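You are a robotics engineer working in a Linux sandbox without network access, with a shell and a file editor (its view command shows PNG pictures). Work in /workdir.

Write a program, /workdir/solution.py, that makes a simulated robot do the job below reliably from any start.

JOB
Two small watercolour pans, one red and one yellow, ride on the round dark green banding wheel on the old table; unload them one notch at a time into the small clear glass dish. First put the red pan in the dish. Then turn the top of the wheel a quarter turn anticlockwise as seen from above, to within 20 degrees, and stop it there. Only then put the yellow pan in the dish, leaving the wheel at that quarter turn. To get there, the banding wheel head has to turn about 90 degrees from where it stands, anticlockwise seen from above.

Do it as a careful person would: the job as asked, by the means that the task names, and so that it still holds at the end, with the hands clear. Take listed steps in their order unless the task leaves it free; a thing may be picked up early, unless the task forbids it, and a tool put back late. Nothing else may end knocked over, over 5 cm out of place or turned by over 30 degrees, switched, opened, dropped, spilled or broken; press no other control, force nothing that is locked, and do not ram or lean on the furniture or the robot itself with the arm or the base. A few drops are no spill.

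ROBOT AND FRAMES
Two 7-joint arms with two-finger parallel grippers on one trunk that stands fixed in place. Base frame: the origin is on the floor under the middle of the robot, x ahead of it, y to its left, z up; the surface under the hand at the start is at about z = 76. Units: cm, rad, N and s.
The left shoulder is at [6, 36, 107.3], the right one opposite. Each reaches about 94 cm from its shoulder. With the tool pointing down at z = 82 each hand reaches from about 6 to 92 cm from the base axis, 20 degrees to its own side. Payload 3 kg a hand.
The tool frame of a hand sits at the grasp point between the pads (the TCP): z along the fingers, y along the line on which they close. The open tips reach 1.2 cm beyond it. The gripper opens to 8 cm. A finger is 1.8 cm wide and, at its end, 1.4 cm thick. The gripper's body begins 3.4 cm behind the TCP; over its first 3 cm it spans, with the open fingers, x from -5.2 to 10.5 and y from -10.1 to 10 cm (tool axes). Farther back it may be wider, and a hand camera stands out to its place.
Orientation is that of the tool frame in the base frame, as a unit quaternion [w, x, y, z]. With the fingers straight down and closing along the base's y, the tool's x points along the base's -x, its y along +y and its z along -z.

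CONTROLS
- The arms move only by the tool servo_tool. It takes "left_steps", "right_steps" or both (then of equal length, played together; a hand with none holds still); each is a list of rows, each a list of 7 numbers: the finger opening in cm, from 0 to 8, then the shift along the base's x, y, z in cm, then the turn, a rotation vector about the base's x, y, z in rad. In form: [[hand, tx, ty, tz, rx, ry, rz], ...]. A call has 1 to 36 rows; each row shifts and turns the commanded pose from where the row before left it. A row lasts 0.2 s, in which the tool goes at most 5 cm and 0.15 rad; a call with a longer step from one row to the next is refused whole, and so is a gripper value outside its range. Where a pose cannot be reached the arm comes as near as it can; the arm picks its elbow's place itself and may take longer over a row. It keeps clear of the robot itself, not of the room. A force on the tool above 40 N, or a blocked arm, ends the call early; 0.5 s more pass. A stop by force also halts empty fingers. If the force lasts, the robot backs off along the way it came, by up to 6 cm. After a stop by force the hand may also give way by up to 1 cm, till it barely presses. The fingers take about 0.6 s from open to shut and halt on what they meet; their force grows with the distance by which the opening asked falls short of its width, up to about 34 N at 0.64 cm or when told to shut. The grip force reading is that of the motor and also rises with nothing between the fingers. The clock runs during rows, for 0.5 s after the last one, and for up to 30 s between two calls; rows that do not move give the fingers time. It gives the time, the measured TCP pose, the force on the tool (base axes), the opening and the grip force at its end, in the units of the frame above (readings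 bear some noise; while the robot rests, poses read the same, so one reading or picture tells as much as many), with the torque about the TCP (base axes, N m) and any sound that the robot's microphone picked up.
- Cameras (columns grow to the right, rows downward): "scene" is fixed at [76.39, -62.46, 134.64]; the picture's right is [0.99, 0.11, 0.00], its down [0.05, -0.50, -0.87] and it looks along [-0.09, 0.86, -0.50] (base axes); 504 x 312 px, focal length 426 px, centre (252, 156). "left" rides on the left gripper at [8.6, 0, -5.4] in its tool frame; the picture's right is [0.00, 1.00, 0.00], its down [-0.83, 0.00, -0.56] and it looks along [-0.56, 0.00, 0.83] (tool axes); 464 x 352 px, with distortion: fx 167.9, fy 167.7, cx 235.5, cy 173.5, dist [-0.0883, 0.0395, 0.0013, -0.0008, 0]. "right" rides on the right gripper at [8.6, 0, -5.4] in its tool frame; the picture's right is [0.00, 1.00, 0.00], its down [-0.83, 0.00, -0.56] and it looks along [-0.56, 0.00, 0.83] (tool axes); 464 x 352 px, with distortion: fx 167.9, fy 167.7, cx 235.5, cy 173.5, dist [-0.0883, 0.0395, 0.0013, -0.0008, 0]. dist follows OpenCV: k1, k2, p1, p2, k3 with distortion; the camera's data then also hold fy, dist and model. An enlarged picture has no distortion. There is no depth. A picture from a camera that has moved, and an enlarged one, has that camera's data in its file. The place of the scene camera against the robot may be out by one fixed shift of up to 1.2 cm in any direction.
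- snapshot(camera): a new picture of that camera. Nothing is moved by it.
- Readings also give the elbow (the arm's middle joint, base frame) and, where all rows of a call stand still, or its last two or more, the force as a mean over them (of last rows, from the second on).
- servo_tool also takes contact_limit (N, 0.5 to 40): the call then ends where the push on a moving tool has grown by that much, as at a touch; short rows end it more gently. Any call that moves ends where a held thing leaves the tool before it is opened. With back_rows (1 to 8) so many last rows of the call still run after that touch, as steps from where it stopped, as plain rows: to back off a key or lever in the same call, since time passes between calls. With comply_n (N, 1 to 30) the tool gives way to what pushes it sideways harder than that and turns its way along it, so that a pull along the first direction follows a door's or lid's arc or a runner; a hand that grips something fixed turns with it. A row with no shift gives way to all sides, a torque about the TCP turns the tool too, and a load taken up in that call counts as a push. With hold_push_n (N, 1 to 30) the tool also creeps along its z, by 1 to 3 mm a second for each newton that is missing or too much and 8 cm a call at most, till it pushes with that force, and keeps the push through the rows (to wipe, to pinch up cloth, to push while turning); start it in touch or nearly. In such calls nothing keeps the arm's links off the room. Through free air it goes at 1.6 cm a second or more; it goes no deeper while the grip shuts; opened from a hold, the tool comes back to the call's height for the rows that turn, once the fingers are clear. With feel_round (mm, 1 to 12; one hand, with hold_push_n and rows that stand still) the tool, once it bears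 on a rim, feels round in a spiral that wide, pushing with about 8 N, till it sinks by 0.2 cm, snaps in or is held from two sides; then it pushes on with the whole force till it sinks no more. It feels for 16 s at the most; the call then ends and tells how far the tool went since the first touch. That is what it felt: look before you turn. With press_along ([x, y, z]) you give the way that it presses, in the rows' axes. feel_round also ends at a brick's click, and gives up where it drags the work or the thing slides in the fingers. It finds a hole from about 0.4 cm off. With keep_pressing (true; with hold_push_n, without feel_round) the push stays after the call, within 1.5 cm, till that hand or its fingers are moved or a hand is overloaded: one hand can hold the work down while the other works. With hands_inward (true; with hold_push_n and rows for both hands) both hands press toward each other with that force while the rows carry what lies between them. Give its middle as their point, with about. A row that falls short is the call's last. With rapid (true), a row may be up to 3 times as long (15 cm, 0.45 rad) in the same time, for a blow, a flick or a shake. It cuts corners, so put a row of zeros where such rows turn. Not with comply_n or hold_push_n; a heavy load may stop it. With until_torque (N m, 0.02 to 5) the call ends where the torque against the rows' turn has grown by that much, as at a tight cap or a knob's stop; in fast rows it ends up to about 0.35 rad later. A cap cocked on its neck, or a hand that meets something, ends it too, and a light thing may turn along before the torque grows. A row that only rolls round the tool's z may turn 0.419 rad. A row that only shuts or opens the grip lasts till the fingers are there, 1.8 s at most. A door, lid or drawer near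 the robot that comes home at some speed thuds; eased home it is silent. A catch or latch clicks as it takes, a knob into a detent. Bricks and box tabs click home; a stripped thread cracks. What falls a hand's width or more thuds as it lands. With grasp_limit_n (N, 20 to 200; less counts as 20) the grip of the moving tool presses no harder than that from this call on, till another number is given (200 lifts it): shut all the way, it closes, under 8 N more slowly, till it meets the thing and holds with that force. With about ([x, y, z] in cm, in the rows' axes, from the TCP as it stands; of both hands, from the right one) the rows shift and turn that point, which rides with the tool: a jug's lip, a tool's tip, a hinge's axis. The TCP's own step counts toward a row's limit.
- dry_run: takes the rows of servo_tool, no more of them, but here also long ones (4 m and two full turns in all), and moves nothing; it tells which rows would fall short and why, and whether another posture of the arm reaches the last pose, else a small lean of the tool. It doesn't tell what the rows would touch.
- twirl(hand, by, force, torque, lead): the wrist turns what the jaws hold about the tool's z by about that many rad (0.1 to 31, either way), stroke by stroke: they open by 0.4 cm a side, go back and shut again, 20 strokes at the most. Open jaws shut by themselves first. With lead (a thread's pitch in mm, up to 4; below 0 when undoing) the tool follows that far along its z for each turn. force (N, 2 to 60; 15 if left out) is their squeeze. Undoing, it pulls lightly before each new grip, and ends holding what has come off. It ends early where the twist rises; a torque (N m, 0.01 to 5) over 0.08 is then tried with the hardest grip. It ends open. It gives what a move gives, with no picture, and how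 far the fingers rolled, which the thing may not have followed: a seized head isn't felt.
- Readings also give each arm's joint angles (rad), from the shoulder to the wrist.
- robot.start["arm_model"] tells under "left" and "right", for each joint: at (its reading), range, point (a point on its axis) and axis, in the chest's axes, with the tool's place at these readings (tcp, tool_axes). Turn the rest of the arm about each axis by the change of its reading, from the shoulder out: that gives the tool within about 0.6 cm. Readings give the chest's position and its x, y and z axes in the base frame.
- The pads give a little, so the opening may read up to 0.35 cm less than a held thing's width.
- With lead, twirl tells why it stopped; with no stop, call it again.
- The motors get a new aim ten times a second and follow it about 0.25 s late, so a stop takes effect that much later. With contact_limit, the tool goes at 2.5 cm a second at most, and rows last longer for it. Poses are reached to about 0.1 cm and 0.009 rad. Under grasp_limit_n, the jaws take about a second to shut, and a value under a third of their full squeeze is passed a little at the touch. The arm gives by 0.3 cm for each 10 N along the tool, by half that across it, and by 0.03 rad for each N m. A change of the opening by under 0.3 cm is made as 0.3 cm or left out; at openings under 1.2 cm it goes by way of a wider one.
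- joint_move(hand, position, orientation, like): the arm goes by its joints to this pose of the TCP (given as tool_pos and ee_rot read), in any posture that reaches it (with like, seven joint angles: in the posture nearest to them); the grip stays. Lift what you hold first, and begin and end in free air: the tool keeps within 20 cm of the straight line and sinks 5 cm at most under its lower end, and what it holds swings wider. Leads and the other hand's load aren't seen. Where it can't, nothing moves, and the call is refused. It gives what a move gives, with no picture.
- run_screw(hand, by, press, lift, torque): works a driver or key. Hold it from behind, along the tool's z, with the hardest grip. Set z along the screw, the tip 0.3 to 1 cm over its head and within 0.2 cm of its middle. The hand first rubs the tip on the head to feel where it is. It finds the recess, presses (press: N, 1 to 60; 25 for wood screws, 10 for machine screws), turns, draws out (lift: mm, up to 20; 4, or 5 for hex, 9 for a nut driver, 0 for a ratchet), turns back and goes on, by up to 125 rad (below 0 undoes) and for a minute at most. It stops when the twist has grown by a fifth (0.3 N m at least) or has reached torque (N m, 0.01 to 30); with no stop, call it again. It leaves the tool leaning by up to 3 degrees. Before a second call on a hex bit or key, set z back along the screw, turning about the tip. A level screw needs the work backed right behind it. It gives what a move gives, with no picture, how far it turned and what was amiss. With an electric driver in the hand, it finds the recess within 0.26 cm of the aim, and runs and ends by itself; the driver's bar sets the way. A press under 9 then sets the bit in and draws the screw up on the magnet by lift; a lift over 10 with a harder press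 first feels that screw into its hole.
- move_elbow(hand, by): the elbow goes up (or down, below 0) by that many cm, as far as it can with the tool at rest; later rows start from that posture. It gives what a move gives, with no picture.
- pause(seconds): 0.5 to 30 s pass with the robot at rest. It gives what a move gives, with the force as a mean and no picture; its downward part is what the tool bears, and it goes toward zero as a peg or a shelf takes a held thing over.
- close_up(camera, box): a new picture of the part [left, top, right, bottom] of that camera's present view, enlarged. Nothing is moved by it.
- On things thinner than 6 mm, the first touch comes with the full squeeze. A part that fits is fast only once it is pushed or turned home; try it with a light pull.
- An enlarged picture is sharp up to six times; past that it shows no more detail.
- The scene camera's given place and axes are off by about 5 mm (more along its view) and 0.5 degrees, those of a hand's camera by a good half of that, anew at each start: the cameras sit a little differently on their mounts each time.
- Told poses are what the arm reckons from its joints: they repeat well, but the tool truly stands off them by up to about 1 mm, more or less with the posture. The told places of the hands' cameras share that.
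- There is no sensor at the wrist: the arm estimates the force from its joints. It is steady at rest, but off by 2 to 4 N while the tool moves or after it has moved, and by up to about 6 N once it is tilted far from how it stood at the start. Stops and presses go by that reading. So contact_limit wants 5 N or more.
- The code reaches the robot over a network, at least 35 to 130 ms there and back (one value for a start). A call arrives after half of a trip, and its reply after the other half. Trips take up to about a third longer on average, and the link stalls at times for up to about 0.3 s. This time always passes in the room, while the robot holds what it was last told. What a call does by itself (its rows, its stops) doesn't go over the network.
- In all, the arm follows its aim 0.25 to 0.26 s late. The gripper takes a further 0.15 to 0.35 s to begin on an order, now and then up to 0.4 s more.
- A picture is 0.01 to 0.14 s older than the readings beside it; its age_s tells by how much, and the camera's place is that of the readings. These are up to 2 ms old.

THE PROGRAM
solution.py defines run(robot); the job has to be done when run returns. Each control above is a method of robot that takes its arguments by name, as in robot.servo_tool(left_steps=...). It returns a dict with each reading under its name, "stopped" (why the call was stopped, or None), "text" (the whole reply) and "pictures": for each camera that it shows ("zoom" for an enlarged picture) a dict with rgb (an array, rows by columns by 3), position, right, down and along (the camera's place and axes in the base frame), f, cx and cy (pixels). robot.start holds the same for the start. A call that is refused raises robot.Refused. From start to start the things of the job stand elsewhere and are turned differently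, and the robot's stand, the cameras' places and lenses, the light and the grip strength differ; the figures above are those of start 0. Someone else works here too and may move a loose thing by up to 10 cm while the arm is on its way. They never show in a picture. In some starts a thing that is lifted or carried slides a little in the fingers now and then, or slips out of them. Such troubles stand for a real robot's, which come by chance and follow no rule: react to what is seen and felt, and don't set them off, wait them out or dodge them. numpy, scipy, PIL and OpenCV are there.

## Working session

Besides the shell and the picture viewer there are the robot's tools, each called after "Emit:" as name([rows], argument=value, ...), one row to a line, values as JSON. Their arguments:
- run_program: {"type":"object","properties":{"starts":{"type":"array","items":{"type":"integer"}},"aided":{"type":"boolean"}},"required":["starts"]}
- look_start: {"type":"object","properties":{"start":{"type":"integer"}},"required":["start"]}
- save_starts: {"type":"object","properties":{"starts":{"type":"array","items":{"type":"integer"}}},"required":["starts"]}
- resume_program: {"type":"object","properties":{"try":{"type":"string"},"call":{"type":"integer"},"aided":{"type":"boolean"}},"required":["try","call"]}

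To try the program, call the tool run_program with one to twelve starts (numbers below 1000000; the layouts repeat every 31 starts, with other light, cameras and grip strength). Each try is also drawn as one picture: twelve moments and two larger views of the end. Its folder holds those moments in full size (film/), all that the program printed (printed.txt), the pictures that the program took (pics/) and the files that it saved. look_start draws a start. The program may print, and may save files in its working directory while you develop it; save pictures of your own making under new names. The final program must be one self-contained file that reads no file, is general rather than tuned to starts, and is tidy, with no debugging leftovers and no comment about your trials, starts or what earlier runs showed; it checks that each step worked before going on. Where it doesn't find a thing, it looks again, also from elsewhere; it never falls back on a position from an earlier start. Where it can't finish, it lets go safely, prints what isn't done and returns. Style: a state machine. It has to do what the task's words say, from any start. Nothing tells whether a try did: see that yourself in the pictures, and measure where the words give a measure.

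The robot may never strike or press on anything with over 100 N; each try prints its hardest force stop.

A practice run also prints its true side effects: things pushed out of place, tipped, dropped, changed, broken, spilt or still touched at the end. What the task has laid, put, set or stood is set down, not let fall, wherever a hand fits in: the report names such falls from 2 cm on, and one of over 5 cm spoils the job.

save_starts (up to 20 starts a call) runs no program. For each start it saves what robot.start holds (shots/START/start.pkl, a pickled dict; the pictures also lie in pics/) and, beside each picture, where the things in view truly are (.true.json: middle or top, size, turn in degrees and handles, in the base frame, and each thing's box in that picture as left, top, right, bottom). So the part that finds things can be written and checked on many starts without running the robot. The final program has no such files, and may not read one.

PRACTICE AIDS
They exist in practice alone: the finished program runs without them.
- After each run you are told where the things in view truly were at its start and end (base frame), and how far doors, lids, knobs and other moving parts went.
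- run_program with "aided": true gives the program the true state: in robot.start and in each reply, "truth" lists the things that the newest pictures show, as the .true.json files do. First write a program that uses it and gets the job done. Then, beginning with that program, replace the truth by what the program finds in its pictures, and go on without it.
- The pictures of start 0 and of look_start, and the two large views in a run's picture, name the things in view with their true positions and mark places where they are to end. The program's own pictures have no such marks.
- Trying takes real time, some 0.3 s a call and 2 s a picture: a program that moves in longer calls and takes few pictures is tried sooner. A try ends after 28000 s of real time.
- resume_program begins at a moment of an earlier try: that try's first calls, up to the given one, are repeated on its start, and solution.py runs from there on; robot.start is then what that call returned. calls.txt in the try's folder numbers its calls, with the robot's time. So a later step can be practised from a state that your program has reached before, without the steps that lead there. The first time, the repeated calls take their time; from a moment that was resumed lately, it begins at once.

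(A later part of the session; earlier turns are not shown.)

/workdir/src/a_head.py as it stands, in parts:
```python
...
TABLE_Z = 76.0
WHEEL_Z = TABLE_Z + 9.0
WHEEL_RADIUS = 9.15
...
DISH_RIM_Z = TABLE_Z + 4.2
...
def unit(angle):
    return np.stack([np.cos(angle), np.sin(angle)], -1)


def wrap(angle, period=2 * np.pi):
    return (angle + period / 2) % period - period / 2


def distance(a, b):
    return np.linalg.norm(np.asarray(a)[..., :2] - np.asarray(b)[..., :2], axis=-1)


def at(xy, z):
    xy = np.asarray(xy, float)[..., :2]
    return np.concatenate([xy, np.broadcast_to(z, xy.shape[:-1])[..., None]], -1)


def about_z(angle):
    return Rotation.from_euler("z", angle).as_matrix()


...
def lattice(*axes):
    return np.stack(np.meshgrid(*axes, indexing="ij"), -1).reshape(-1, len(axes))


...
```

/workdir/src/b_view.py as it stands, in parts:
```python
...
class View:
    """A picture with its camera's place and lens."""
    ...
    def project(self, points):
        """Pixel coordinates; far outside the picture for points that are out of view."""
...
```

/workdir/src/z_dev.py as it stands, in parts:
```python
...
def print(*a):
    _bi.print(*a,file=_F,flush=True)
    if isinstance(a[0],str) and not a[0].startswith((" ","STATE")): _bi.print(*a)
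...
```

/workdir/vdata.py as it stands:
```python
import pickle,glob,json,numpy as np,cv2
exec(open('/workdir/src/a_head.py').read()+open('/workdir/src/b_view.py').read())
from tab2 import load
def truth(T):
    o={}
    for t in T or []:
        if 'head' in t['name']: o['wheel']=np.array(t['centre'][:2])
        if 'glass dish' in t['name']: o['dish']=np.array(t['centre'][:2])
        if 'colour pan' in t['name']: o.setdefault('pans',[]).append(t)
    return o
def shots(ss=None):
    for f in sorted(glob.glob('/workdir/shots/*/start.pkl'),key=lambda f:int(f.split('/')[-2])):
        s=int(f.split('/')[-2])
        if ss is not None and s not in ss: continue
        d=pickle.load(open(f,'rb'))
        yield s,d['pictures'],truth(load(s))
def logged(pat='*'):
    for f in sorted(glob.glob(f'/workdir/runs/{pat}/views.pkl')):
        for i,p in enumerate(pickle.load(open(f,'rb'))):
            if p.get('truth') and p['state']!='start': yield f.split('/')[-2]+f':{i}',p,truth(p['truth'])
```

```bash
cd /workdir && cat > src/b_vision.py <<'E'


class TopView:
    """A picture redrawn on a square of a level plane, as one mix of its log colours."""

    CELLS = 400

    def __init__(self, view, centre, half, z, mix):
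        self.corner, self.cell = np.asarray(centre)[:2] - half, 2 * half / self.CELLS
        steps = np.arange(self.CELLS) * self.cell
        pixels = view.project(at(self.corner + lattice(steps, steps), z))
        shade = np.log(view.rgb.astype(np.float32) + 6) @ np.float32(mix)
        self.map = cv2.remap(shade, np.float32(pixels).reshape(self.CELLS, self.CELLS, 2), None,
                             cv2.INTER_LINEAR, borderValue=np.nan)

    def blurred(self, sigma):
        seen = np.isfinite(self.map)
        total, weight = (cv2.GaussianBlur(np.float32(layer), (0, 0), max(sigma / self.cell, 0.6))
                         for layer in (np.nan_to_num(self.map), seen))
        return np.where(seen, total / np.maximum(weight, 1e-3), np.nan)

    def edges(self, points, normals, width, contrast):
        """How clearly the shade drops outward at each point, from -1 to 1; 0 where it is unseen."""
        smooth = self.blurred(width / 2)
        inside, outside = (
            ndimage.map_coordinates(smooth, np.moveaxis(places - self.corner, -1, 0) / self.cell,
                                    order=1, cval=np.nan)
            for places in (points - width * normals, points + width * normals))
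        drop = np.nan_to_num(inside - outside)
        return drop / (np.abs(drop) + contrast), drop

    def peaks(self, centre, radius, count):
        """The places near the centre that stand out most from their surroundings."""
        blobs = np.nan_to_num(self.blurred(0.5) - self.blurred(1.5))
        cells = np.argwhere((blobs == ndimage.maximum_filter(blobs, int(1.5 / self.cell))) & (blobs > 0))
        cells = cells[distance(self.corner + cells * self.cell, centre) < radius]
        return self.corner + cells[np.argsort(-blobs[tuple(cells.T)])[:count]] * self.cell


@dataclass
class Round:
    """The look of a round thing: its circles from the top down, and how it differs from the table."""
    radii: tuple
    heights: tuple
    mix: tuple
    contrast: float
    greatest: float

    NORMALS = unit(np.linspace(0, 2 * np.pi, 72, endpoint=False))

    def outline(self, view, trials):
        """The outline in the plane of the top, for trials of (x, y, apparent size)."""
        eye = view.position
        shrink = (eye[2] - self.heights[0]) / (eye[2] - np.array(self.heights))
        middles = eye[:2] + (trials[:, None, :2] - eye[:2]) * shrink[:, None]
        radii = trials[:, 2:] * shrink * self.radii
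        outermost = (middles @ self.NORMALS.T + radii[..., None]).argmax(1)
        rows = np.arange(len(trials))[:, None]
        return middles[rows, outermost] + radii[rows, outermost, None] * self.NORMALS

    def match(self, view, top, trials, width):
        """For each trial, how much of the outline shows as an edge of the right kind."""
        clearness, drop = top.edges(self.outline(view, trials), self.NORMALS, width, self.contrast)
        return (clearness * (np.abs(drop) < self.greatest)).mean(1)

    def search(self, views, centre, half):
        """The best place within a square, from any number of views, and how well it matches."""
        step = 0.8 if half > 20 else 0.5
        steps = np.arange(-half, half + 0.1, step)
        trials = at(centre + lattice(steps, steps), 1.0)
        tops = [TopView(view, centre, half + self.radii[0] + 3, self.heights[0], self.mix) for view in views]
        scores = sum(self.match(view, top, trials, step + 0.1) for view, top in zip(views, tops))
        return trials[np.argmax(scores), :2], scores.max()

    def fit(self, view, centre, half):
        """The apparent (x, y, size) of the thing near a place, and how well it matches."""
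        centre, _ = self.search([view], centre, half)
        top = TopView(view, centre, self.radii[0] + 3, self.heights[0], self.mix)
        best, span = at(centre, 1.0), np.arange(-3, 4)
        for step, width in ((0.25, 0.35), (0.1, 0.2), (0.03, 0.1)):
            trials = best + lattice(span, span, span / self.radii[0] / 2) * step
            scores = self.match(view, top, trials, width)
            best = trials[np.argmax(scores)]
        return best, scores.max()


WHEEL = Round((WHEEL_RADIUS, WHEEL_RADIUS), (WHEEL_Z, WHEEL_Z - 1.3), (-1.5, 0.5, 0.5), 0.2, np.inf)
DISH = Round((5.16, 4.5, 3.8), (DISH_RIM_Z, TABLE_Z + 1.3, TABLE_Z), (-0.5, 1.0, -0.5), 0.012, 0.11)


@dataclass
class Face:
    """The look of a level rectangle on a pan: its size, its height and how it differs from its border."""
    size: tuple
    height: float
    mix: tuple
    contrast: float

    SIDES = np.array([(1, 0), (0, 1), (-1, 0), (0, -1)])

    def match(self, top, trials, width):
        """For trials of (x, y, yaw), how well all four sides show."""
        normals = np.repeat(self.SIDES[:, None], 7, axis=1)
        points = (normals + normals[..., ::-1] * np.linspace(-0.8, 0.8, 7)[:, None]) * self.size / 2
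        ahead = unit(trials[:, 2])
        turns = np.stack([ahead, ahead[:, ::-1] * (-1, 1)], 1)[:, None]
        clearness, _ = top.edges(trials[:, None, None, :2] + points @ turns, normals @ turns,
                                 width, self.contrast)
        sides = clearness.mean(2)
        return (sides.mean(1) + sides.min(1)) / 2

    def fits(self, view, base, centre, radius):
        """The likeliest places of this face within a circle, as (score, xy, yaw)."""
        z, span = base + self.height, np.arange(-3, 4)
        for xy in TopView(view, centre, radius + 3, z, self.mix).peaks(centre, radius, 3):
            top = TopView(view, xy, 5.0, z, self.mix)
            best = np.r_[xy, 0.0]
            for step, turns, width in ((0.2, np.arange(0, 180, 10), 0.25), (0.07, 3 * span, 0.12),
                                       (0.02, 0.8 * span, 0.08)):
                trials = best + lattice(step * span, step * span, np.radians(turns))
                scores = self.match(top, trials, width)
                best = trials[np.argmax(scores)]
            yield scores.max(), best[:2], best[2]


PAINTS = {"red": Face((2.8, 1.8), 0.95, (0.5, -1.0, 0.5), 0.15),
          "yellow": Face((2.8, 1.8), 0.95, (0.0, 1.0, -1.0), 0.15)}
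E
cat > t_pan.py <<'E'
from vdata import *
import time,sys
exec(open('/workdir/src/b_vision.py').read())
cal={}
def tool(p):
    h=min(('left','right'),key=lambda h:np.linalg.norm(np.array(p['tool'][h+'_tool_pos'])-p['position']))
    w,x,y,z=p['tool'][h+'_ee_rot'];return h,Rotation.from_quat([x,y,z,w]).as_matrix()
D=list(logged(sys.argv[1]))
for n,p,T in D:
    v=View(p);h,R=tool(p)
    for nm,S in(('wheel',WHEEL),('dish',DISH)):
        if nm not in T or abs(v.project(at(T[nm],S.heights[0]))-[232,176]).max()>100 or p['state']=='grasp': continue
        b,m=S.fit(v,T[nm]+[1.3,.7],4)
        C=at(T[nm],S.heights[0])+(v.position-at(b[:2],S.heights[0]))/b[2]
        if m>0.4: cal.setdefault((n.split(':')[0],h),[]).append(R.T@(C-v.position))
        else: print('weak',n,nm,m)
for k,e in cal.items(): print(k,np.round(np.mean(e,0),2),np.round(np.std(e,0),2))
for n,p,T in D:
    h,R=tool(p);k=(n.split(':')[0],h)
    if k not in cal: continue
    v=View(dict(p,position=p['position']+R@np.mean(cal[k],0)))
    for t in T.get('pans',[]):
        c=np.array(t['centre'])
        if abs(v.project(c)-[232,176]).max()>170 or c[2]>86: continue
        base=85 if c[2]>84 else 76.6 if c[2]>76.8 else 76
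        res=[]
        for col,F in PAINTS.items():
            f=sorted(F.fits(v,base,c[:2],8),key=lambda f:-f[0])
            res.append((col,f))
        near=[(f[0],col,f) for col,fs in res for f in fs if distance(f[1],c)<2.0]
        others=[f[0] for col,fs in res for f in fs if all(distance(f[1],u['centre'])>2 for u in T['pans'])]
        near.sort(key=lambda a:-a[0])
        if not near: print(n,p['state'],'MISS',c);continue
        sc,col,f=near[0]
        print(f"{n:15s}{p['state']:8s}{h[0]} z{c[2]} tilt {t['tilt']:2d} {col:6s} {sc:.2f} err {np.round(f[1]-c[:2],2)} yaw {np.degrees(wrap(f[2]-np.radians(t['yaw']+90),np.pi)):5.1f} wrongcol {max([a[0] for a in near if a[1]!=col],default=0):.2f} rival {max(others,default=0):.2f}")
E
time python3 t_pan.py '008_start[013678]'
```

```text
('008_start0', 'left') [-0.15 -0.11  0.15] [0.01 0.01 0.04]
('008_start0', 'right') [ 0.45  0.2  -0.96] [0.05 0.04 0.07]
('008_start1', 'left') [-0.34 -0.15  0.41] [0.02 0.04 0.03]
('008_start1', 'right') [-0.29  0.08 -0.57] [0.1  0.02 0.08]
('008_start3', 'left') [-0.38 -0.17 -0.4 ] [0.07 0.02 0.06]
('008_start3', 'right') [-0.31  0.21 -0.04] [0.06 0.09 0.06]
('008_start6', 'left') [-0.99 -0.02  0.2 ] [0.06 0.03 0.03]
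('008_start7', 'left') [ 0.02 -0.23 -0.5 ] [0.06 0.02 0.03]
('008_start8', 'left') [-0.02  0.13  0.17] [0.02 0.02 0.03]
008_start0:3   locate  l z85.5 tilt  0 red    0.68 err [ 0.   -0.13] yaw   0.0 wrongcol 0.13 rival 0.20
008_start0:3   locate  l z85.5 tilt  0 yellow 0.67 err [0.07 0.04] yaw  -0.2 wrongcol 0.00 rival 0.17
008_start0:4   grasp   l z85.5 tilt  0 red    0.55 err [ 0.22 -0.08] yaw   0.0 wrongcol 0.00 rival 0.14
008_start0:5   locate  l z76.5 tilt  0 red    0.63 err [ 0.02 -0.09] yaw   0.8 wrongcol 0.08 rival 0.07
008_start0:6   grasp   r z76.5 tilt  0 red    0.37 err [-0.01  0.27] yaw  -0.8 wrongcol 0.00 rival 0.12
008_start0:7 carry MISS [87.  18.4 85.5]
008_start0:8   confirm r z77.1 tilt  0 red    0.46 err [0.28 0.04] yaw   0.0 wrongcol 0.00 rival 0.14
008_start0:9   confirm l z85.5 tilt  0 yellow 0.66 err [0.12 0.02] yaw  -0.2 wrongcol 0.04 rival 0.19
008_start0:10  turn    l z85.5 tilt  0 yellow 0.79 err [ 0.02 -0.04] yaw  -0.4 wrongcol 0.00 rival 0.10
008_start0:11  grasp   l z85.5 tilt  0 yellow 0.41 err [ 0.31 -0.11] yaw  -0.6 wrongcol 0.00 rival 0.11
008_start0:12  locate  l z76.5 tilt  0 yellow 0.76 err [0.04 0.  ] yaw  -0.8 wrongcol 0.00 rival 0.08
008_start0:13  grasp   r z76.5 tilt  0 yellow 0.63 err [0.01 0.29] yaw  -0.8 wrongcol 0.00 rival 0.10
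008_start0:14  carry   r z77.1 tilt  0 red    0.49 err [0.15 0.09] yaw   0.0 wrongcol 0.00 rival 0.12
008_start0:15  confirm r z77.1 tilt  0 red    0.47 err [0.27 0.1 ] yaw  -1.6 wrongcol 0.00 rival 0.13
008_start0:15  confirm r z77.7 tilt 36 yellow 0.41 err [ 0.24 -0.08] yaw -10.4 wrongcol 0.00 rival 0.13
008_start1:3   locate  l z85.5 tilt  0 red    0.73 err [ 0.05 -0.09] yaw   1.0 wrongcol 0.12 rival 0.08
008_start1:3   locate  l z85.5 tilt  0 yellow 0.80 err [ 0.14 -0.07] yaw   0.0 wrongcol 0.07 rival 0.20
008_start1:4   grasp   r z85.5 tilt  0 red    0.64 err [-0.11  0.36] yaw   0.2 wrongcol 0.00 rival 0.23
008_start1:6   confirm r z77.1 tilt  0 red    0.53 err [0.13 0.09] yaw   0.2 wrongcol 0.07 rival 0.08
008_start1:7   confirm l z85.5 tilt  0 yellow 0.79 err [ 0.14 -0.07] yaw   0.0 wrongcol 0.07 rival 0.18
008_start1:8   turn    l z85.5 tilt  0 yellow 0.70 err [0.15 0.09] yaw  -0.2 wrongcol 0.00 rival 0.18
008_start1:9   grasp   l z85.5 tilt  0 yellow 0.35 err [0.16 0.21] yaw   0.6 wrongcol 0.00 rival 0.06
008_start1:10  carry   l z77.1 tilt  0 red    0.69 err [ 0.05 -0.06] yaw   0.2 wrongcol 0.00 rival 0.10
008_start1:11  confirm l z77.1 tilt  0 yellow 0.57 err [-0.67 -0.75] yaw  34.8 wrongcol 0.15 rival 0.11
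008_start1:11  confirm l z78.1 tilt  0 yellow 0.58 err [ 0.82 -0.64] yaw  -0.2 wrongcol 0.09 rival 0.11
008_start3:3   locate  l z85.5 tilt  0 red    0.71 err [ 0.06 -0.08] yaw   0.2 wrongcol 0.10 rival 0.07
008_start3:3   locate  l z85.5 tilt  0 yellow 0.77 err [0.12 0.02] yaw   0.0 wrongcol 0.00 rival 0.07
008_start3:4   grasp   r z85.5 tilt  0 red    0.43 err [0.03 0.49] yaw   0.2 wrongcol 0.00 rival 0.15
008_start3:4   grasp   r z85.5 tilt  0 yellow 0.35 err [0.12 0.75] yaw   5.6 wrongcol 0.11 rival 0.15
008_start3:6   confirm r z77.1 tilt  0 red    0.58 err [0.14 0.13] yaw   0.4 wrongcol 0.00 rival 0.08
008_start3:7   confirm l z85.5 tilt  0 yellow 0.77 err [0.12 0.02] yaw   0.0 wrongcol 0.11 rival 0.08
008_start3:8   turn    l z85.5 tilt  0 yellow 0.81 err [ 0.14 -0.09] yaw   0.6 wrongcol 0.12 rival 0.10
008_start3:9   grasp   l z85.5 tilt  0 yellow 0.46 err [0.24 0.12] yaw  -0.2 wrongcol 0.00 rival 0.08
008_start3:10  carry   l z77.1 tilt  0 red    0.66 err [ 0.13 -0.  ] yaw   1.2 wrongcol 0.00 rival 0.17
008_start3:11  confirm l z77.1 tilt  0 red    0.69 err [ 0.05 -0.  ] yaw  -0.2 wrongcol 0.00 rival 0.10
008_start3:11  confirm l z77.1 tilt  0 yellow 0.81 err [ 0.05 -0.03] yaw   0.0 wrongcol 0.00 rival 0.10
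008_start6:3   locate  l z85.5 tilt  0 red    0.73 err [ 0.06 -0.13] yaw   0.0 wrongcol 0.00 rival 0.10
008_start6:3   locate  l z85.5 tilt  0 yellow 0.80 err [ 0.17 -0.12] yaw  -0.2 wrongcol 0.00 rival 0.14
008_start6:4   grasp   l z85.5 tilt  0 red    0.29 err [ 0.28 -0.05] yaw   0.6 wrongcol 0.14 rival 0.16
008_start6:4   grasp   l z85.5 tilt  0 yellow 0.28 err [ 0.5 -0.1] yaw  -3.2 wrongcol 0.00 rival 0.16
008_start6:6   confirm l z77.1 tilt  0 red    0.70 err [ 0.21 -0.12] yaw  -0.6 wrongcol 0.00 rival 0.11
008_start6:7   confirm l z85.5 tilt  0 yellow 0.80 err [ 0.15 -0.09] yaw  -0.2 wrongcol 0.00 rival 0.17
008_start6:8   turn    l z85.5 tilt  0 yellow 0.76 err [ 0.24 -0.04] yaw   0.0 wrongcol 0.08 rival 0.20
008_start6:9   grasp   l z85.5 tilt  0 yellow 0.68 err [ 0.19 -0.24] yaw   0.0 wrongcol 0.14 rival 0.11
008_start6:10  carry   l z77.1 tilt  0 red    0.70 err [ 0.14 -0.09] yaw   0.2 wrongcol 0.00 rival 0.12
008_start6:11  confirm l z77.1 tilt  0 red    0.71 err [ 0.18 -0.09] yaw   1.0 wrongcol 0.00 rival 0.09
008_start6:11  confirm l z77.1 tilt  0 yellow 0.82 err [ 0.12 -0.1 ] yaw   0.0 wrongcol 0.00 rival 0.09
008_start7:3   locate  l z85.5 tilt  0 red    0.71 err [ 0.1  -0.13] yaw   0.6 wrongcol 0.21 rival 0.23
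008_start7:3   locate  l z85.5 tilt  0 yellow 0.71 err [0.08 0.  ] yaw   0.2 wrongcol 0.07 rival 0.25
008_start7:4   grasp   l z85.5 tilt  0 yellow 0.18 err [-1.61 -0.15] yaw  38.4 wrongcol 0.08 rival 0.06
008_start7:5   locate  l z85.5 tilt  0 red    0.65 err [ 0.24 -0.02] yaw   0.0 wrongcol 0.24 rival 0.25
008_start7:5   locate  l z85.5 tilt  0 yellow 0.71 err [0.1  0.05] yaw   0.2 wrongcol 0.09 rival 0.20
008_start7:6   grasp   l z85.5 tilt  0 red    0.68 err [ 0.24 -0.06] yaw   0.0 wrongcol 0.00 rival 0.19
008_start7:8   confirm l z77.1 tilt  0 red    0.71 err [ 0.09 -0.07] yaw   0.8 wrongcol 0.00 rival 0.09
008_start7:9   confirm l z85.5 tilt  0 yellow 0.71 err [0.08 0.04] yaw   0.2 wrongcol 0.07 rival 0.23
008_start7:10  turn    l z85.5 tilt  0 yellow 0.79 err [ 0.05 -0.02] yaw  -0.2 wrongcol 0.00 rival 0.17
008_start7:11  grasp   l z85.5 tilt  0 yellow 0.75 err [ 0.17 -0.04] yaw  -0.2 wrongcol 0.00 rival 0.09
008_start7:12  carry   l z77.1 tilt  0 red    0.64 err [ 0.08 -0.04] yaw   0.8 wrongcol 0.00 rival 0.10
008_start7:13  confirm l z77.1 tilt  0 red    0.60 err [ 0.17 -0.04] yaw   0.4 wrongcol 0.44 rival 0.08
008_start7:13  confirm l z77.7 tilt 36 yellow 0.40 err [ 0.11 -0.09] yaw   4.4 wrongcol 0.09 rival 0.08
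008_start8:3   locate  l z85.5 tilt  0 red    0.72 err [ 0.06 -0.03] yaw   0.0 wrongcol 0.15 rival 0.07
008_start8:3   locate  l z85.5 tilt  0 yellow 0.80 err [ 0.17 -0.09] yaw   0.2 wrongcol 0.07 rival 0.15
008_start8:5   locate  l z85.5 tilt  0 red    0.65 err [0.13 0.09] yaw  -0.2 wrongcol 0.16 rival 0.22
008_start8:5   locate  l z85.5 tilt  0 yellow 0.80 err [ 0.11 -0.09] yaw   0.2 wrongcol 0.00 rival 0.15
008_start8:6   grasp   l z85.5 tilt  0 red    0.64 err [0.22 0.14] yaw  -0.2 wrongcol 0.13 rival 0.12
008_start8:8   confirm l z77.1 tilt  0 red    0.72 err [ 0.14 -0.15] yaw  -0.2 wrongcol 0.00 rival 0.08
008_start8:9   confirm l z85.5 tilt  0 yellow 0.80 err [ 0.13 -0.11] yaw   0.0 wrongcol 0.00 rival 0.16
008_start8:10  turn    l z85.5 tilt  0 yellow 0.78 err [0.17 0.03] yaw  -0.6 wrongcol 0.11 rival 0.18
008_start8:11  grasp   l z85.5 tilt  0 yellow 0.70 err [0.19 0.16] yaw  -0.6 wrongcol 0.04 rival 0.06
008_start8:12  carry   l z77.1 tilt  0 red    0.72 err [ 0.07 -0.17] yaw   0.4 wrongcol 0.06 rival 0.08
008_start8:13  confirm l z77.1 tilt  0 red    0.72 err [ 0.15 -0.13] yaw  -0.2 wrongcol 0.00 rival 0.07
008_start8:13  confirm l z77.1 tilt  0 yellow 0.82 err [ 0.09 -0.02] yaw  -0.0 wrongcol 0.10 rival 0.11
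real	0m29.395s
user	0m40.243s
sys	0m4.153s
```

```bash
cd /workdir && cat > t_pan2.py <<'E'
exec(open('t_pan.py').read().split("for n,p,T in D:\n    h,R=tool(p);k=")[0])
ims=[]
for n,p,T in D:
    h,R=tool(p);k=(n.split(':')[0],h)
    if k not in cal or p['state'] not in('grasp','locate'): continue
    v=View(dict(p,position=p['position']+R@np.mean(cal[k],0)))
    for t in T.get('pans',[]):
        c=np.array(t['centre'])
        if abs(v.project(c)-[232,176]).max()>120 or c[2]>86: continue
        g=np.arange(-2.3,2.3,0.02);Rz=about_z(np.radians(t['yaw']+90))[:2,:2]
        px=v.project(at(c[:2]+lattice(g,g)@Rz.T,c[2]+.5)).reshape(len(g),len(g),2).astype(np.float32)
        im=cv2.remap(p['rgb'],px,None,cv2.INTER_LINEAR).copy()
        for a,b in((1.6,1.1),(1.4,.9)):
            for sx in(-1,1):
                for sy in(-1,1): cv2.circle(im,(int((sy*b+2.3)/.02),int((sx*a+2.3)/.02)),2,(0,255,0),-1)
        d=(v.position-c);d=d[:2]@Rz/d[2];cv2.line(im,(115,115),(int(115+d[1]*25),int(115+d[0]*25)),(0,0,255),1)
        ims.append(im)
ims=ims[:32]
while len(ims)%8: ims.append(ims[0]*0)
cv2.imwrite('v/a.png',np.vstack([np.hstack(ims[i:i+8]) for i in range(0,len(ims),8)])[:,:,::-1])
E
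python3 t_pan2.py '008_start[013678]' >/dev/null
```

```text
(no output)
```

View /workdir/v/a.png

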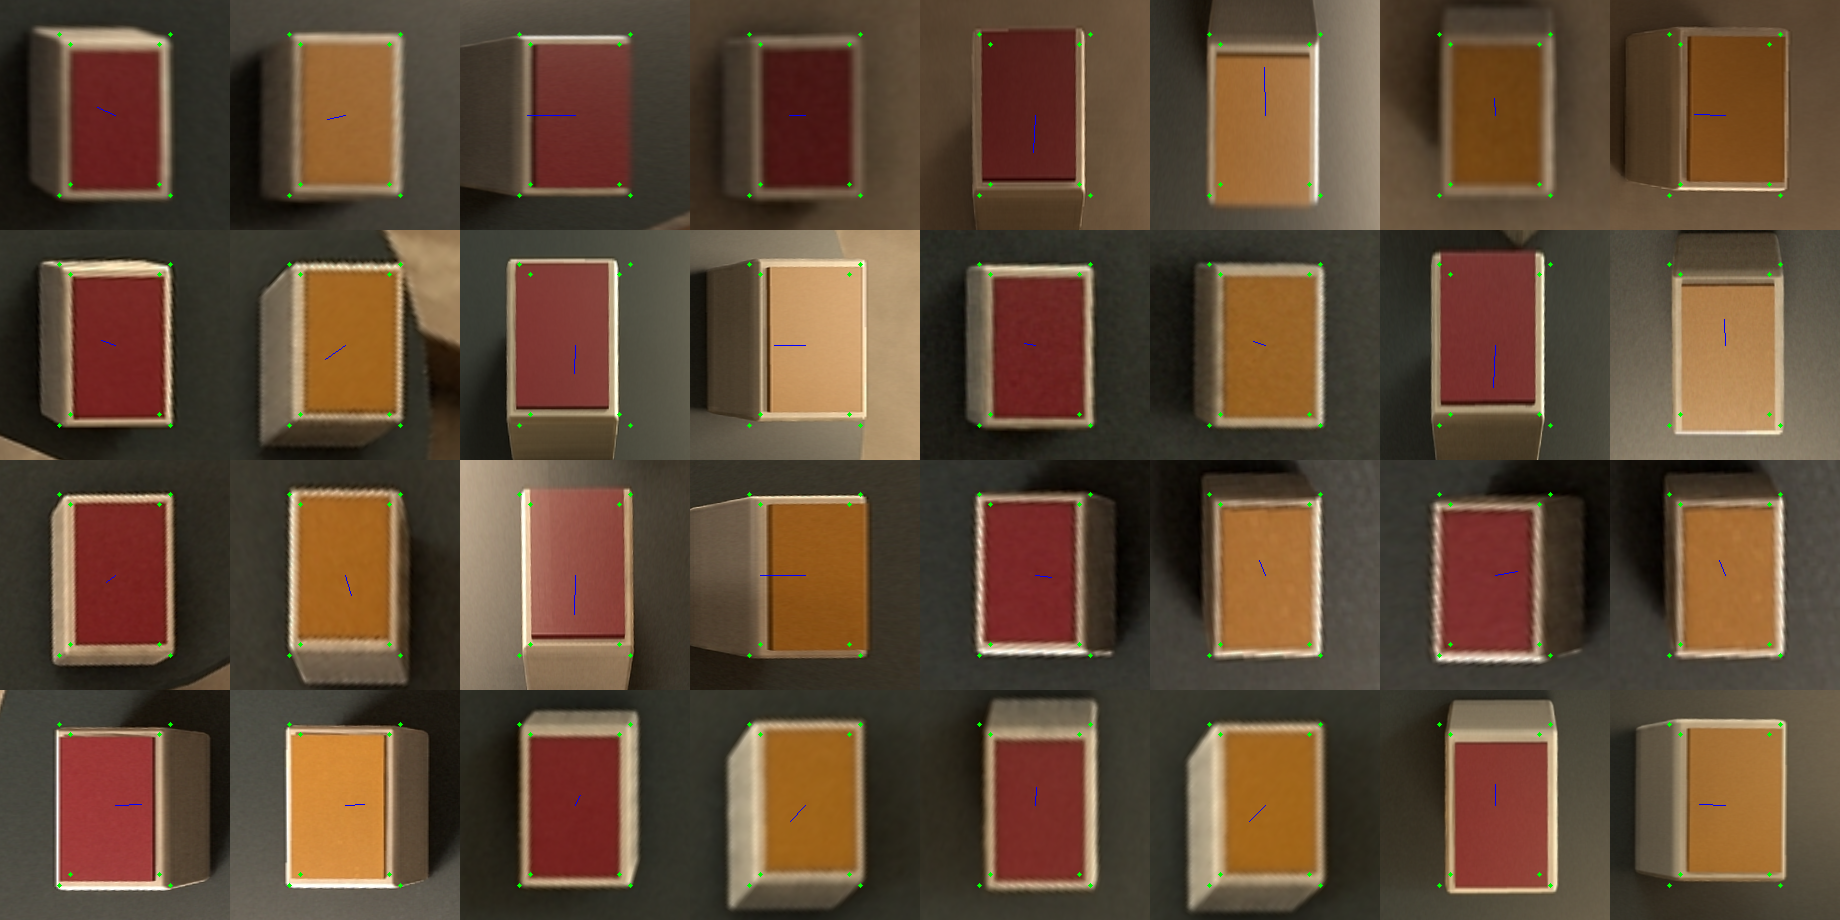

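```bash
cd /workdir && cat test_plan.py; grep -E "STATE|PIC" runs/008_start7/log.txt | head -12; grep -E "STATE|PIC" runs/008_start8/log.txt | head -9;  grep -E "STATE|PIC" runs/008_start5/log.txt | sed -n 10,18p; ls runs/008_start7; cat runs/008_start7/calls.txt | head -12
```

```text
import pickle,time,sys
exec(open('src/a_head.py').read()+open('src/b_view.py').read()+open('src/c_plan.py').read()+open('src/d_arm.py').read())
from tab2 import load
class Rb: pass
for s in range(31):
    rb=Rb();rb.start=pickle.load(open(f'shots/{s}/start.pkl','rb'));th=load(s)
    L=Arm(rb,'left');Rr=Arm(rb,'right')
    w=np.array([t for t in th if t['name']=='banding wheel head'][0]['centre'][:2])
    di=np.array([t for t in th if 'dish' in t['name']][0]['centre'][:2])
    ps=sorted([t for t in th if 'pan' in t['name']],key=lambda t:t['centre'][0])
    red,yel=[Pan(np.array(t['centre'][:2]),np.radians(t['yaw']+90),85) for t in ps]
    y2=Pan(w+about_z(QUARTER)[:2,:2]@(yel.xy-w),yel.yaw+QUARTER,85)
    t0=time.time();o=f'{s:2d}';indish=()
    for pan,others in((red,(yel,)),(y2,())):
        g=plan_grasp(L,pan,Layout(w,di,others))
        if g is None: o+=' | NO GRASP';continue
        wd=2.2 if abs(wrap(g.yaw-pan.yaw,np.pi))<0.7 else 3.2
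        h=hold_of(pan,g.position,g.axes,wd)
        r=plan_dish_release(L,h,Layout(w,di,indish))
        o+=f' | g lean {np.degrees(g.lean):3.0f} yaw {np.degrees(g.yaw-L.bearing(pan.xy)):4.0f} op {g.opening:.1f}'
        if r is None: o+=' NO REL';continue
        o+=f' rel lean {np.degrees(r.lean):3.0f} yaw {np.degrees(r.yaw-L.bearing(di)):4.0f} fall {r.fall:.1f} off {np.round(r.position[:2]-di,1)}'
        indish=(Pan(r.position[:2]+(h.points@r.axes.T).mean(0)[:2],r.yaw+pan.yaw-g.yaw,76.6),)
    t=plan_turn(L,Layout(w,di,(yel,)),QUARTER)
    print(o,'| turn',round(np.degrees(t.lean)),round(t.cost,1),f'{time.time()-t0:.1f}s')
calls.txt
film
film.png
pics
printed.txt
solution.py
views.pkl
1 2.5 s servo_tool
2 5.9 s servo_tool
3 5.9 s close_up
4 12.1 s servo_tool
5 12.2 s close_up
6 14.2 s servo_tool
7 14.2 s close_up
8 17.8 s servo_tool
9 17.9 s close_up
10 20.4 s servo_tool
11 22.1 s servo_tool
12 23.3 s servo_toolgrep: runs/008_start7/log.txt: No such file or directory
grep: runs/008_start8/log.txt: No such file or directory
grep: runs/008_start5/log.txt: No such file or directory
```

```bash
cd /workdir && python3 - <<'E'
from vdata import *
for s in (7,8,5):
  for n,p,T in list(logged(f'008_start{s}'))[:8]:
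    print(n,p['state'],p['time'],p['tool']['left_tool_pos'],[(t['centre'],t['yaw']) for t in T.get('pans',[])],T.get('wheel'),T.get('dish'))
E
grep -v PIC runs/008_start5/printed.txt | sed -n 22,40p | cut -c1-200
```

```text
008_start7:3 locate 5.9 [77.92, 14.18, 99.09] [([79.8, 8.1, 85.5], -32.0), ([81.7, 16.7, 85.5], -111.0)] [82. 13.] [ 64.6 -12. ]
008_start7:4 grasp 12.1 [79.82, 8.14, 90.39] [([85.6, 9.5, 85.5], -33.0), ([81.7, 16.7, 85.5], -111.0)] [82. 13.] [ 64.6 -12. ]
008_start7:5 locate 14.2 [77.87, 14.29, 99.07] [([85.6, 9.5, 85.5], -33.0), ([81.7, 16.7, 85.5], -111.0)] [82. 13.] [ 64.6 -12. ]
008_start7:6 grasp 17.8 [85.52, 9.42, 90.5] [([85.6, 9.5, 85.5], -33.0), ([81.7, 16.7, 85.5], -111.0)] [82. 13.] [ 64.6 -12. ]
008_start7:7 carry 31.4 [65.45, -12.23, 89.46] [([65.5, -12.3, 88.3], -20.0), ([81.7, 16.7, 85.5], -111.0)] [82. 13.] [ 64.6 -12. ]
008_start7:8 confirm 47.2 [62.29, -10.04, 89.52] [([65.5, -12.3, 77.1], -20.0), ([81.7, 16.7, 85.5], -111.0)] [82. 13.] [ 64.6 -12. ]
008_start7:9 confirm 50.6 [77.85, 14.23, 99.05] [([65.5, -12.3, 77.1], -20.0), ([81.7, 16.7, 85.5], -111.0)] [82. 13.] [ 64.6 -12. ]
008_start7:10 turn 68.9 [77.93, 14.24, 98.97] [([65.5, -12.3, 77.1], -20.0), ([78.3, 12.8, 85.5], -22.0)] [82. 13.] [ 64.6 -12. ]
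008_start8:3 locate 5.3 [77.86, 14.23, 99.06] [([77.2, 13.0, 85.5], -90.0), ([84.7, 9.4, 85.5], 106.0)] [82. 13.] [ 60.5 -11. ]
008_start8:4 grasp 10.9 [77.26, 12.98, 90.38] [([83.0, 16.7, 85.5], -85.0), ([84.7, 9.4, 85.5], 106.0)] [82. 13.] [ 60.5 -11. ]
008_start8:5 locate 12.9 [77.87, 14.24, 99.07] [([83.0, 16.7, 85.5], -85.0), ([84.7, 9.4, 85.5], 106.0)] [82. 13.] [ 60.5 -11. ]
008_start8:6 grasp 17.0 [83.0, 16.65, 90.47] [([83.0, 16.7, 85.5], -85.0), ([84.7, 9.4, 85.5], 106.0)] [82. 13.] [ 60.5 -11. ]
008_start8:7 carry 31.3 [61.43, -12.51, 89.54] [([61.4, -12.5, 88.6], -151.0), ([84.7, 9.4, 85.5], 106.0)] [82. 13.] [ 60.5 -11. ]
008_start8:8 confirm 46.8 [58.07, -9.03, 89.57] [([61.3, -12.6, 77.1], -152.0), ([84.7, 9.4, 85.5], 106.0)] [82. 13.] [ 60.5 -11.1]
008_start8:9 confirm 50.2 [77.9, 14.24, 99.01] [([61.3, -12.6, 77.1], -152.0), ([84.7, 9.4, 85.5], 106.0)] [82. 13.] [ 60.5 -11.1]
008_start8:10 turn 67.3 [77.84, 14.3, 99.01] [([61.3, -12.6, 77.1], -152.0), ([85.6, 15.6, 85.5], -164.0)] [82. 13.] [ 60.5 -11.1]
008_start5:3 locate 5.8 [82.88, 9.44, 98.96] [([81.3, 4.5, 85.5], -104.0), ([84.7, 13.4, 85.5], 91.0)] [87.  8.] [ 65.7 -12.3]
008_start5:4 grasp 11.4 [81.28, 4.44, 90.53] [([81.3, 4.5, 85.5], -104.0), ([84.7, 13.4, 85.5], 91.0)] [87.  8.] [ 65.7 -12.3]
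008_start5:5 carry 25.0 [67.22, -12.85, 89.58] [([67.2, -12.9, 88.5], -108.0), ([84.7, 13.4, 85.5], 91.0)] [87.  8.] [ 65.7 -12.3]
008_start5:6 confirm 40.9 [63.35, -10.4, 89.49] [([67.0, -12.9, 77.1], -109.0), ([84.7, 13.4, 85.5], 91.0)] [87.  8.] [ 65.7 -12.3]
008_start5:7 confirm 44.2 [82.85, 9.43, 98.98] [([67.0, -12.9, 77.1], -109.0), ([84.7, 13.4, 85.5], 91.0)] [87.  8.] [ 65.7 -12.3]
008_start5:8 turn 62.0 [82.93, 9.35, 99.08] [([67.0, -12.9, 77.1], -109.0), ([88.3, 2.1, 85.5], -160.0)] [87.  8.] [ 65.7 -12.3]
008_start5:9 grasp 66.4 [88.32, 2.17, 90.64] [([67.0, -12.9, 77.1], -109.0), ([88.3, 2.1, 85.5], -160.0)] [87.  8.] [ 65.7 -12.3]
008_start5:10 locate 77.1 [82.95, 9.5, 98.96] [([67.0, -12.9, 77.1], -109.0), ([88.3, 2.1, 85.5], -160.0)] [87.  8.] [ 65.7 -12.3]
  mv l 44.2 [82.85, 9.43, 98.98] w 7.02 F [0.0, 0.1, -0.8]  
STATE turn red turned 0.0 wheel [87.  8.] dish [ 65.7 -12.3] pan (array([81.3,  4.5]), -14, 85.0, 0.0)
  mv l 47.3 [80.75, 10.84, 89.47] w 0.0 F [-0.7, -0.3, 0.6]  
  mv l 50.7 [80.6, 10.81, 86.87] w 0.0 F [-1.4, 2.2, 0.3] stopped in row 13 (left hand): the force on the tool changed by as much as was asked; the commanded pose now l 
  mv l 52.1 [80.61, 10.88, 86.52] w 0.0 F [-3.7, 2.1, 8.8]  
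  mv l 56.9 [84.19, 1.56, 86.53] w 0.0 F [-0.4, 2.4, 7.2]  
  mv l 59.1 [84.1, 1.55, 89.52] w 0.0 F [-1.0, 0.0, -0.2]  
  mv l 62.0 [82.93, 9.35, 99.08] w 7.96 F [-1.2, -1.0, 0.9]  
STATE turn red turned 90.1 wheel [87.  8.] dish [ 65.7 -12.3] pan (array([81.3,  4.5]), -14, 85.0, 0.0)
STATE grasp yellow turned 90.1 wheel [87.  8.] dish [ 65.7 -12.3] pan (array([88.3,  2.1]), -70, 85.0, 0.0)
  mv l 66.4 [88.32, 2.17, 90.64] w 5.69 F [-1.6, -0.6, 0.1]  
  mv l 69.2 [88.3, 2.06, 87.37] w 5.69 F [-1.7, 0.8, 0.1]  
  mv l 71.0 [88.27, 2.1, 86.66] w 5.69 F [-1.1, 0.6, 0.1]  
  mv l 72.9 [88.31, 2.09, 86.68] w 3.74 F [-0.8, -0.1, 0.3]  
  mv l 73.9 [88.31, 2.09, 86.68] w 5.65 F [-0.8, -0.1, 0.4]  
  mv l 74.9 [88.28, 2.06, 89.5] w 5.65 F [-1.5, -0.7, 0.4]  
STATE locate yellow turned 90.1 wheel [87.  8.] dish [ 65.7 -12.3] pan (array([88.3,  2.1]), -70, 85.0, 0.0)
  mv l 77.1 [82.95, 9.5, 98.96] w 7.96 F [0.1, -0.3, 0.1]  
STATE grasp yellow turned 90.1 wheel [87.  8.] dish [ 65.7 -12.3] pan (array([88.3,  2.1]), -70, 85.0, 0.0)
```

```bash
cd /workdir && python3 - <<'E'
import re
s=open('src/b_vision.py').read()
s=s.replace("Face((2.8, 1.8), 0.95,","Face((2.87, 1.87), 1.1,").replace("(0.02, 0.8 * span, 0.08)","(0.02, 0.8 * span, 0.11)").replace("(0.07, 3 * span, 0.12)","(0.07, 3 * span, 0.14)")
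open('src/b_vision.py','w').write(s)
E
python3 t_pan.py '008_start[0135678]' | awk '$2=="grasp" || $2=="locate"' | head -44
```

```text
008_start0:3   locate  l z85.5 tilt  0 red    0.68 err [-0.1  -0.06] yaw   0.0 wrongcol 0.16 rival 0.22
008_start0:3   locate  l z85.5 tilt  0 yellow 0.67 err [-0.04  0.02] yaw   0.0 wrongcol 0.00 rival 0.20
008_start0:4   grasp   l z85.5 tilt  0 red    0.63 err [-0.09 -0.02] yaw   0.0 wrongcol 0.00 rival 0.16
008_start0:5   locate  l z76.5 tilt  0 red    0.63 err [-0.05 -0.06] yaw   0.8 wrongcol 0.08 rival 0.11
008_start0:6   grasp   r z76.5 tilt  0 red    0.68 err [-0.11  0.09] yaw   0.0 wrongcol 0.00 rival 0.13
008_start0:11  grasp   l z85.5 tilt  0 yellow 0.63 err [ 0.06 -0.08] yaw  -0.6 wrongcol 0.00 rival 0.14
008_start0:12  locate  l z76.5 tilt  0 yellow 0.75 err [-0.04  0.06] yaw  -0.8 wrongcol 0.00 rival 0.09
008_start0:13  grasp   r z76.5 tilt  0 yellow 0.79 err [-0.08  0.13] yaw  -0.8 wrongcol 0.00 rival 0.09
008_start1:3   locate  l z85.5 tilt  0 red    0.74 err [-0.   -0.06] yaw   0.2 wrongcol 0.11 rival 0.13
008_start1:3   locate  l z85.5 tilt  0 yellow 0.79 err [-0.02  0.01] yaw   0.0 wrongcol 0.09 rival 0.21
008_start1:4   grasp   r z85.5 tilt  0 red    0.68 err [-0.23  0.18] yaw   0.2 wrongcol 0.00 rival 0.28
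008_start1:9   grasp   l z85.5 tilt  0 yellow 0.48 err [-0.04  0.12] yaw   0.4 wrongcol 0.00 rival 0.06
008_start3:3   locate  l z85.5 tilt  0 red    0.71 err [ 0.   -0.06] yaw   0.2 wrongcol 0.00 rival 0.12
008_start3:3   locate  l z85.5 tilt  0 yellow 0.77 err [ 0.04 -0.  ] yaw   0.0 wrongcol 0.00 rival 0.09
008_start3:4   grasp   r z85.5 tilt  0 red    0.67 err [-0.06  0.24] yaw   1.0 wrongcol 0.00 rival 0.17
008_start3:4   grasp   r z85.5 tilt  0 yellow 0.53 err [-0.05  0.25] yaw   2.4 wrongcol 0.09 rival 0.13
008_start3:9   grasp   l z85.5 tilt  0 yellow 0.59 err [0.05 0.11] yaw   0.6 wrongcol 0.00 rival 0.07
008_start5:3   locate  l z85.5 tilt  0 red    0.72 err [ 0.06 -0.09] yaw   0.2 wrongcol 0.11 rival 0.07
008_start5:3   locate  l z85.5 tilt  0 yellow 0.75 err [0.04 0.04] yaw  -0.2 wrongcol 0.00 rival 0.24
008_start5:4   grasp   l z85.5 tilt  0 red    0.70 err [ 0.21 -0.04] yaw   0.2 wrongcol 0.00 rival 0.12
008_start5:9   grasp   l z85.5 tilt  0 yellow 0.70 err [0.31 0.02] yaw   0.0 wrongcol 0.05 rival 0.21
008_start5:10  locate  l z85.5 tilt  0 yellow 0.79 err [ 0.09 -0.06] yaw   0.0 wrongcol 0.08 rival 0.21
008_start5:11  grasp   l z85.5 tilt  0 yellow 0.70 err [ 0.3  -0.02] yaw  -0.8 wrongcol 0.05 rival 0.11
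008_start5:12  locate  l z85.5 tilt  0 yellow 0.78 err [ 0.09 -0.06] yaw   0.0 wrongcol 0.07 rival 0.21
008_start5:13  grasp   l z85.5 tilt  0 yellow 0.71 err [ 0.26 -0.02] yaw   0.0 wrongcol 0.05 rival 0.14
008_start5:14  locate  l z85.5 tilt  0 yellow 0.79 err [ 0.09 -0.07] yaw   0.2 wrongcol 0.07 rival 0.21
008_start5:15  grasp   l z85.5 tilt  0 yellow 0.70 err [ 0.36 -0.06] yaw   1.0 wrongcol 0.05 rival 0.20
008_start5:16  locate  l z85.5 tilt  0 yellow 0.79 err [ 0.09 -0.07] yaw   1.0 wrongcol 0.09 rival 0.20
008_start5:17  grasp   l z85.5 tilt  0 yellow 0.70 err [ 0.39 -0.02] yaw   1.0 wrongcol 0.05 rival 0.13
008_start5:18  locate  l z85.5 tilt  0 yellow 0.78 err [ 0.   -0.03] yaw   0.2 wrongcol 0.07 rival 0.20
008_start5:19  grasp   l z85.5 tilt  0 yellow 0.71 err [ 0.31 -0.04] yaw   0.2 wrongcol 0.06 rival 0.23
008_start5:20  locate  l z85.5 tilt  0 yellow 0.78 err [0.08 0.  ] yaw   0.2 wrongcol 0.08 rival 0.21
008_start5:21  grasp   l z85.5 tilt  0 yellow 0.71 err [ 0.28 -0.  ] yaw   0.2 wrongcol 0.05 rival 0.15
008_start5:22  locate  l z85.5 tilt  0 yellow 0.78 err [ 0.05 -0.02] yaw   0.2 wrongcol 0.09 rival 0.21
008_start5:23  grasp   l z85.5 tilt  0 yellow 0.71 err [0.28 0.01] yaw   0.2 wrongcol 0.05 rival 0.16
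008_start5:24  locate  l z85.5 tilt  0 yellow 0.78 err [ 0.03 -0.05] yaw   0.2 wrongcol 0.08 rival 0.20
008_start5:25  grasp   l z85.5 tilt  0 yellow 0.71 err [ 0.3 -0. ] yaw   0.2 wrongcol 0.06 rival 0.14
008_start5:26  locate  l z85.5 tilt  0 yellow 0.78 err [ 0.03 -0.05] yaw   0.2 wrongcol 0.08 rival 0.21
008_start5:27  grasp   l z85.5 tilt  0 yellow 0.72 err [ 0.23 -0.  ] yaw   0.2 wrongcol 0.05 rival 0.21
008_start5:28  locate  l z85.5 tilt  0 yellow 0.79 err [ 0.01 -0.03] yaw   0.2 wrongcol 0.07 rival 0.20
008_start5:29  grasp   l z85.5 tilt  0 yellow 0.71 err [ 0.28 -0.02] yaw  -0.6 wrongcol 0.05 rival 0.14
008_start5:30  locate  l z85.5 tilt  0 yellow 0.78 err [ 0.03 -0.01] yaw  -0.4 wrongcol 0.08 rival 0.21
008_start5:31  grasp   l z85.5 tilt  0 yellow 0.71 err [0.28 0.02] yaw  -0.6 wrongcol 0.05 rival 0.17
008_start5:32  locate  l z85.5 tilt  0 yellow 0.78 err [0.06 0.01] yaw   0.4 wrongcol 0.10 rival 0.22
```

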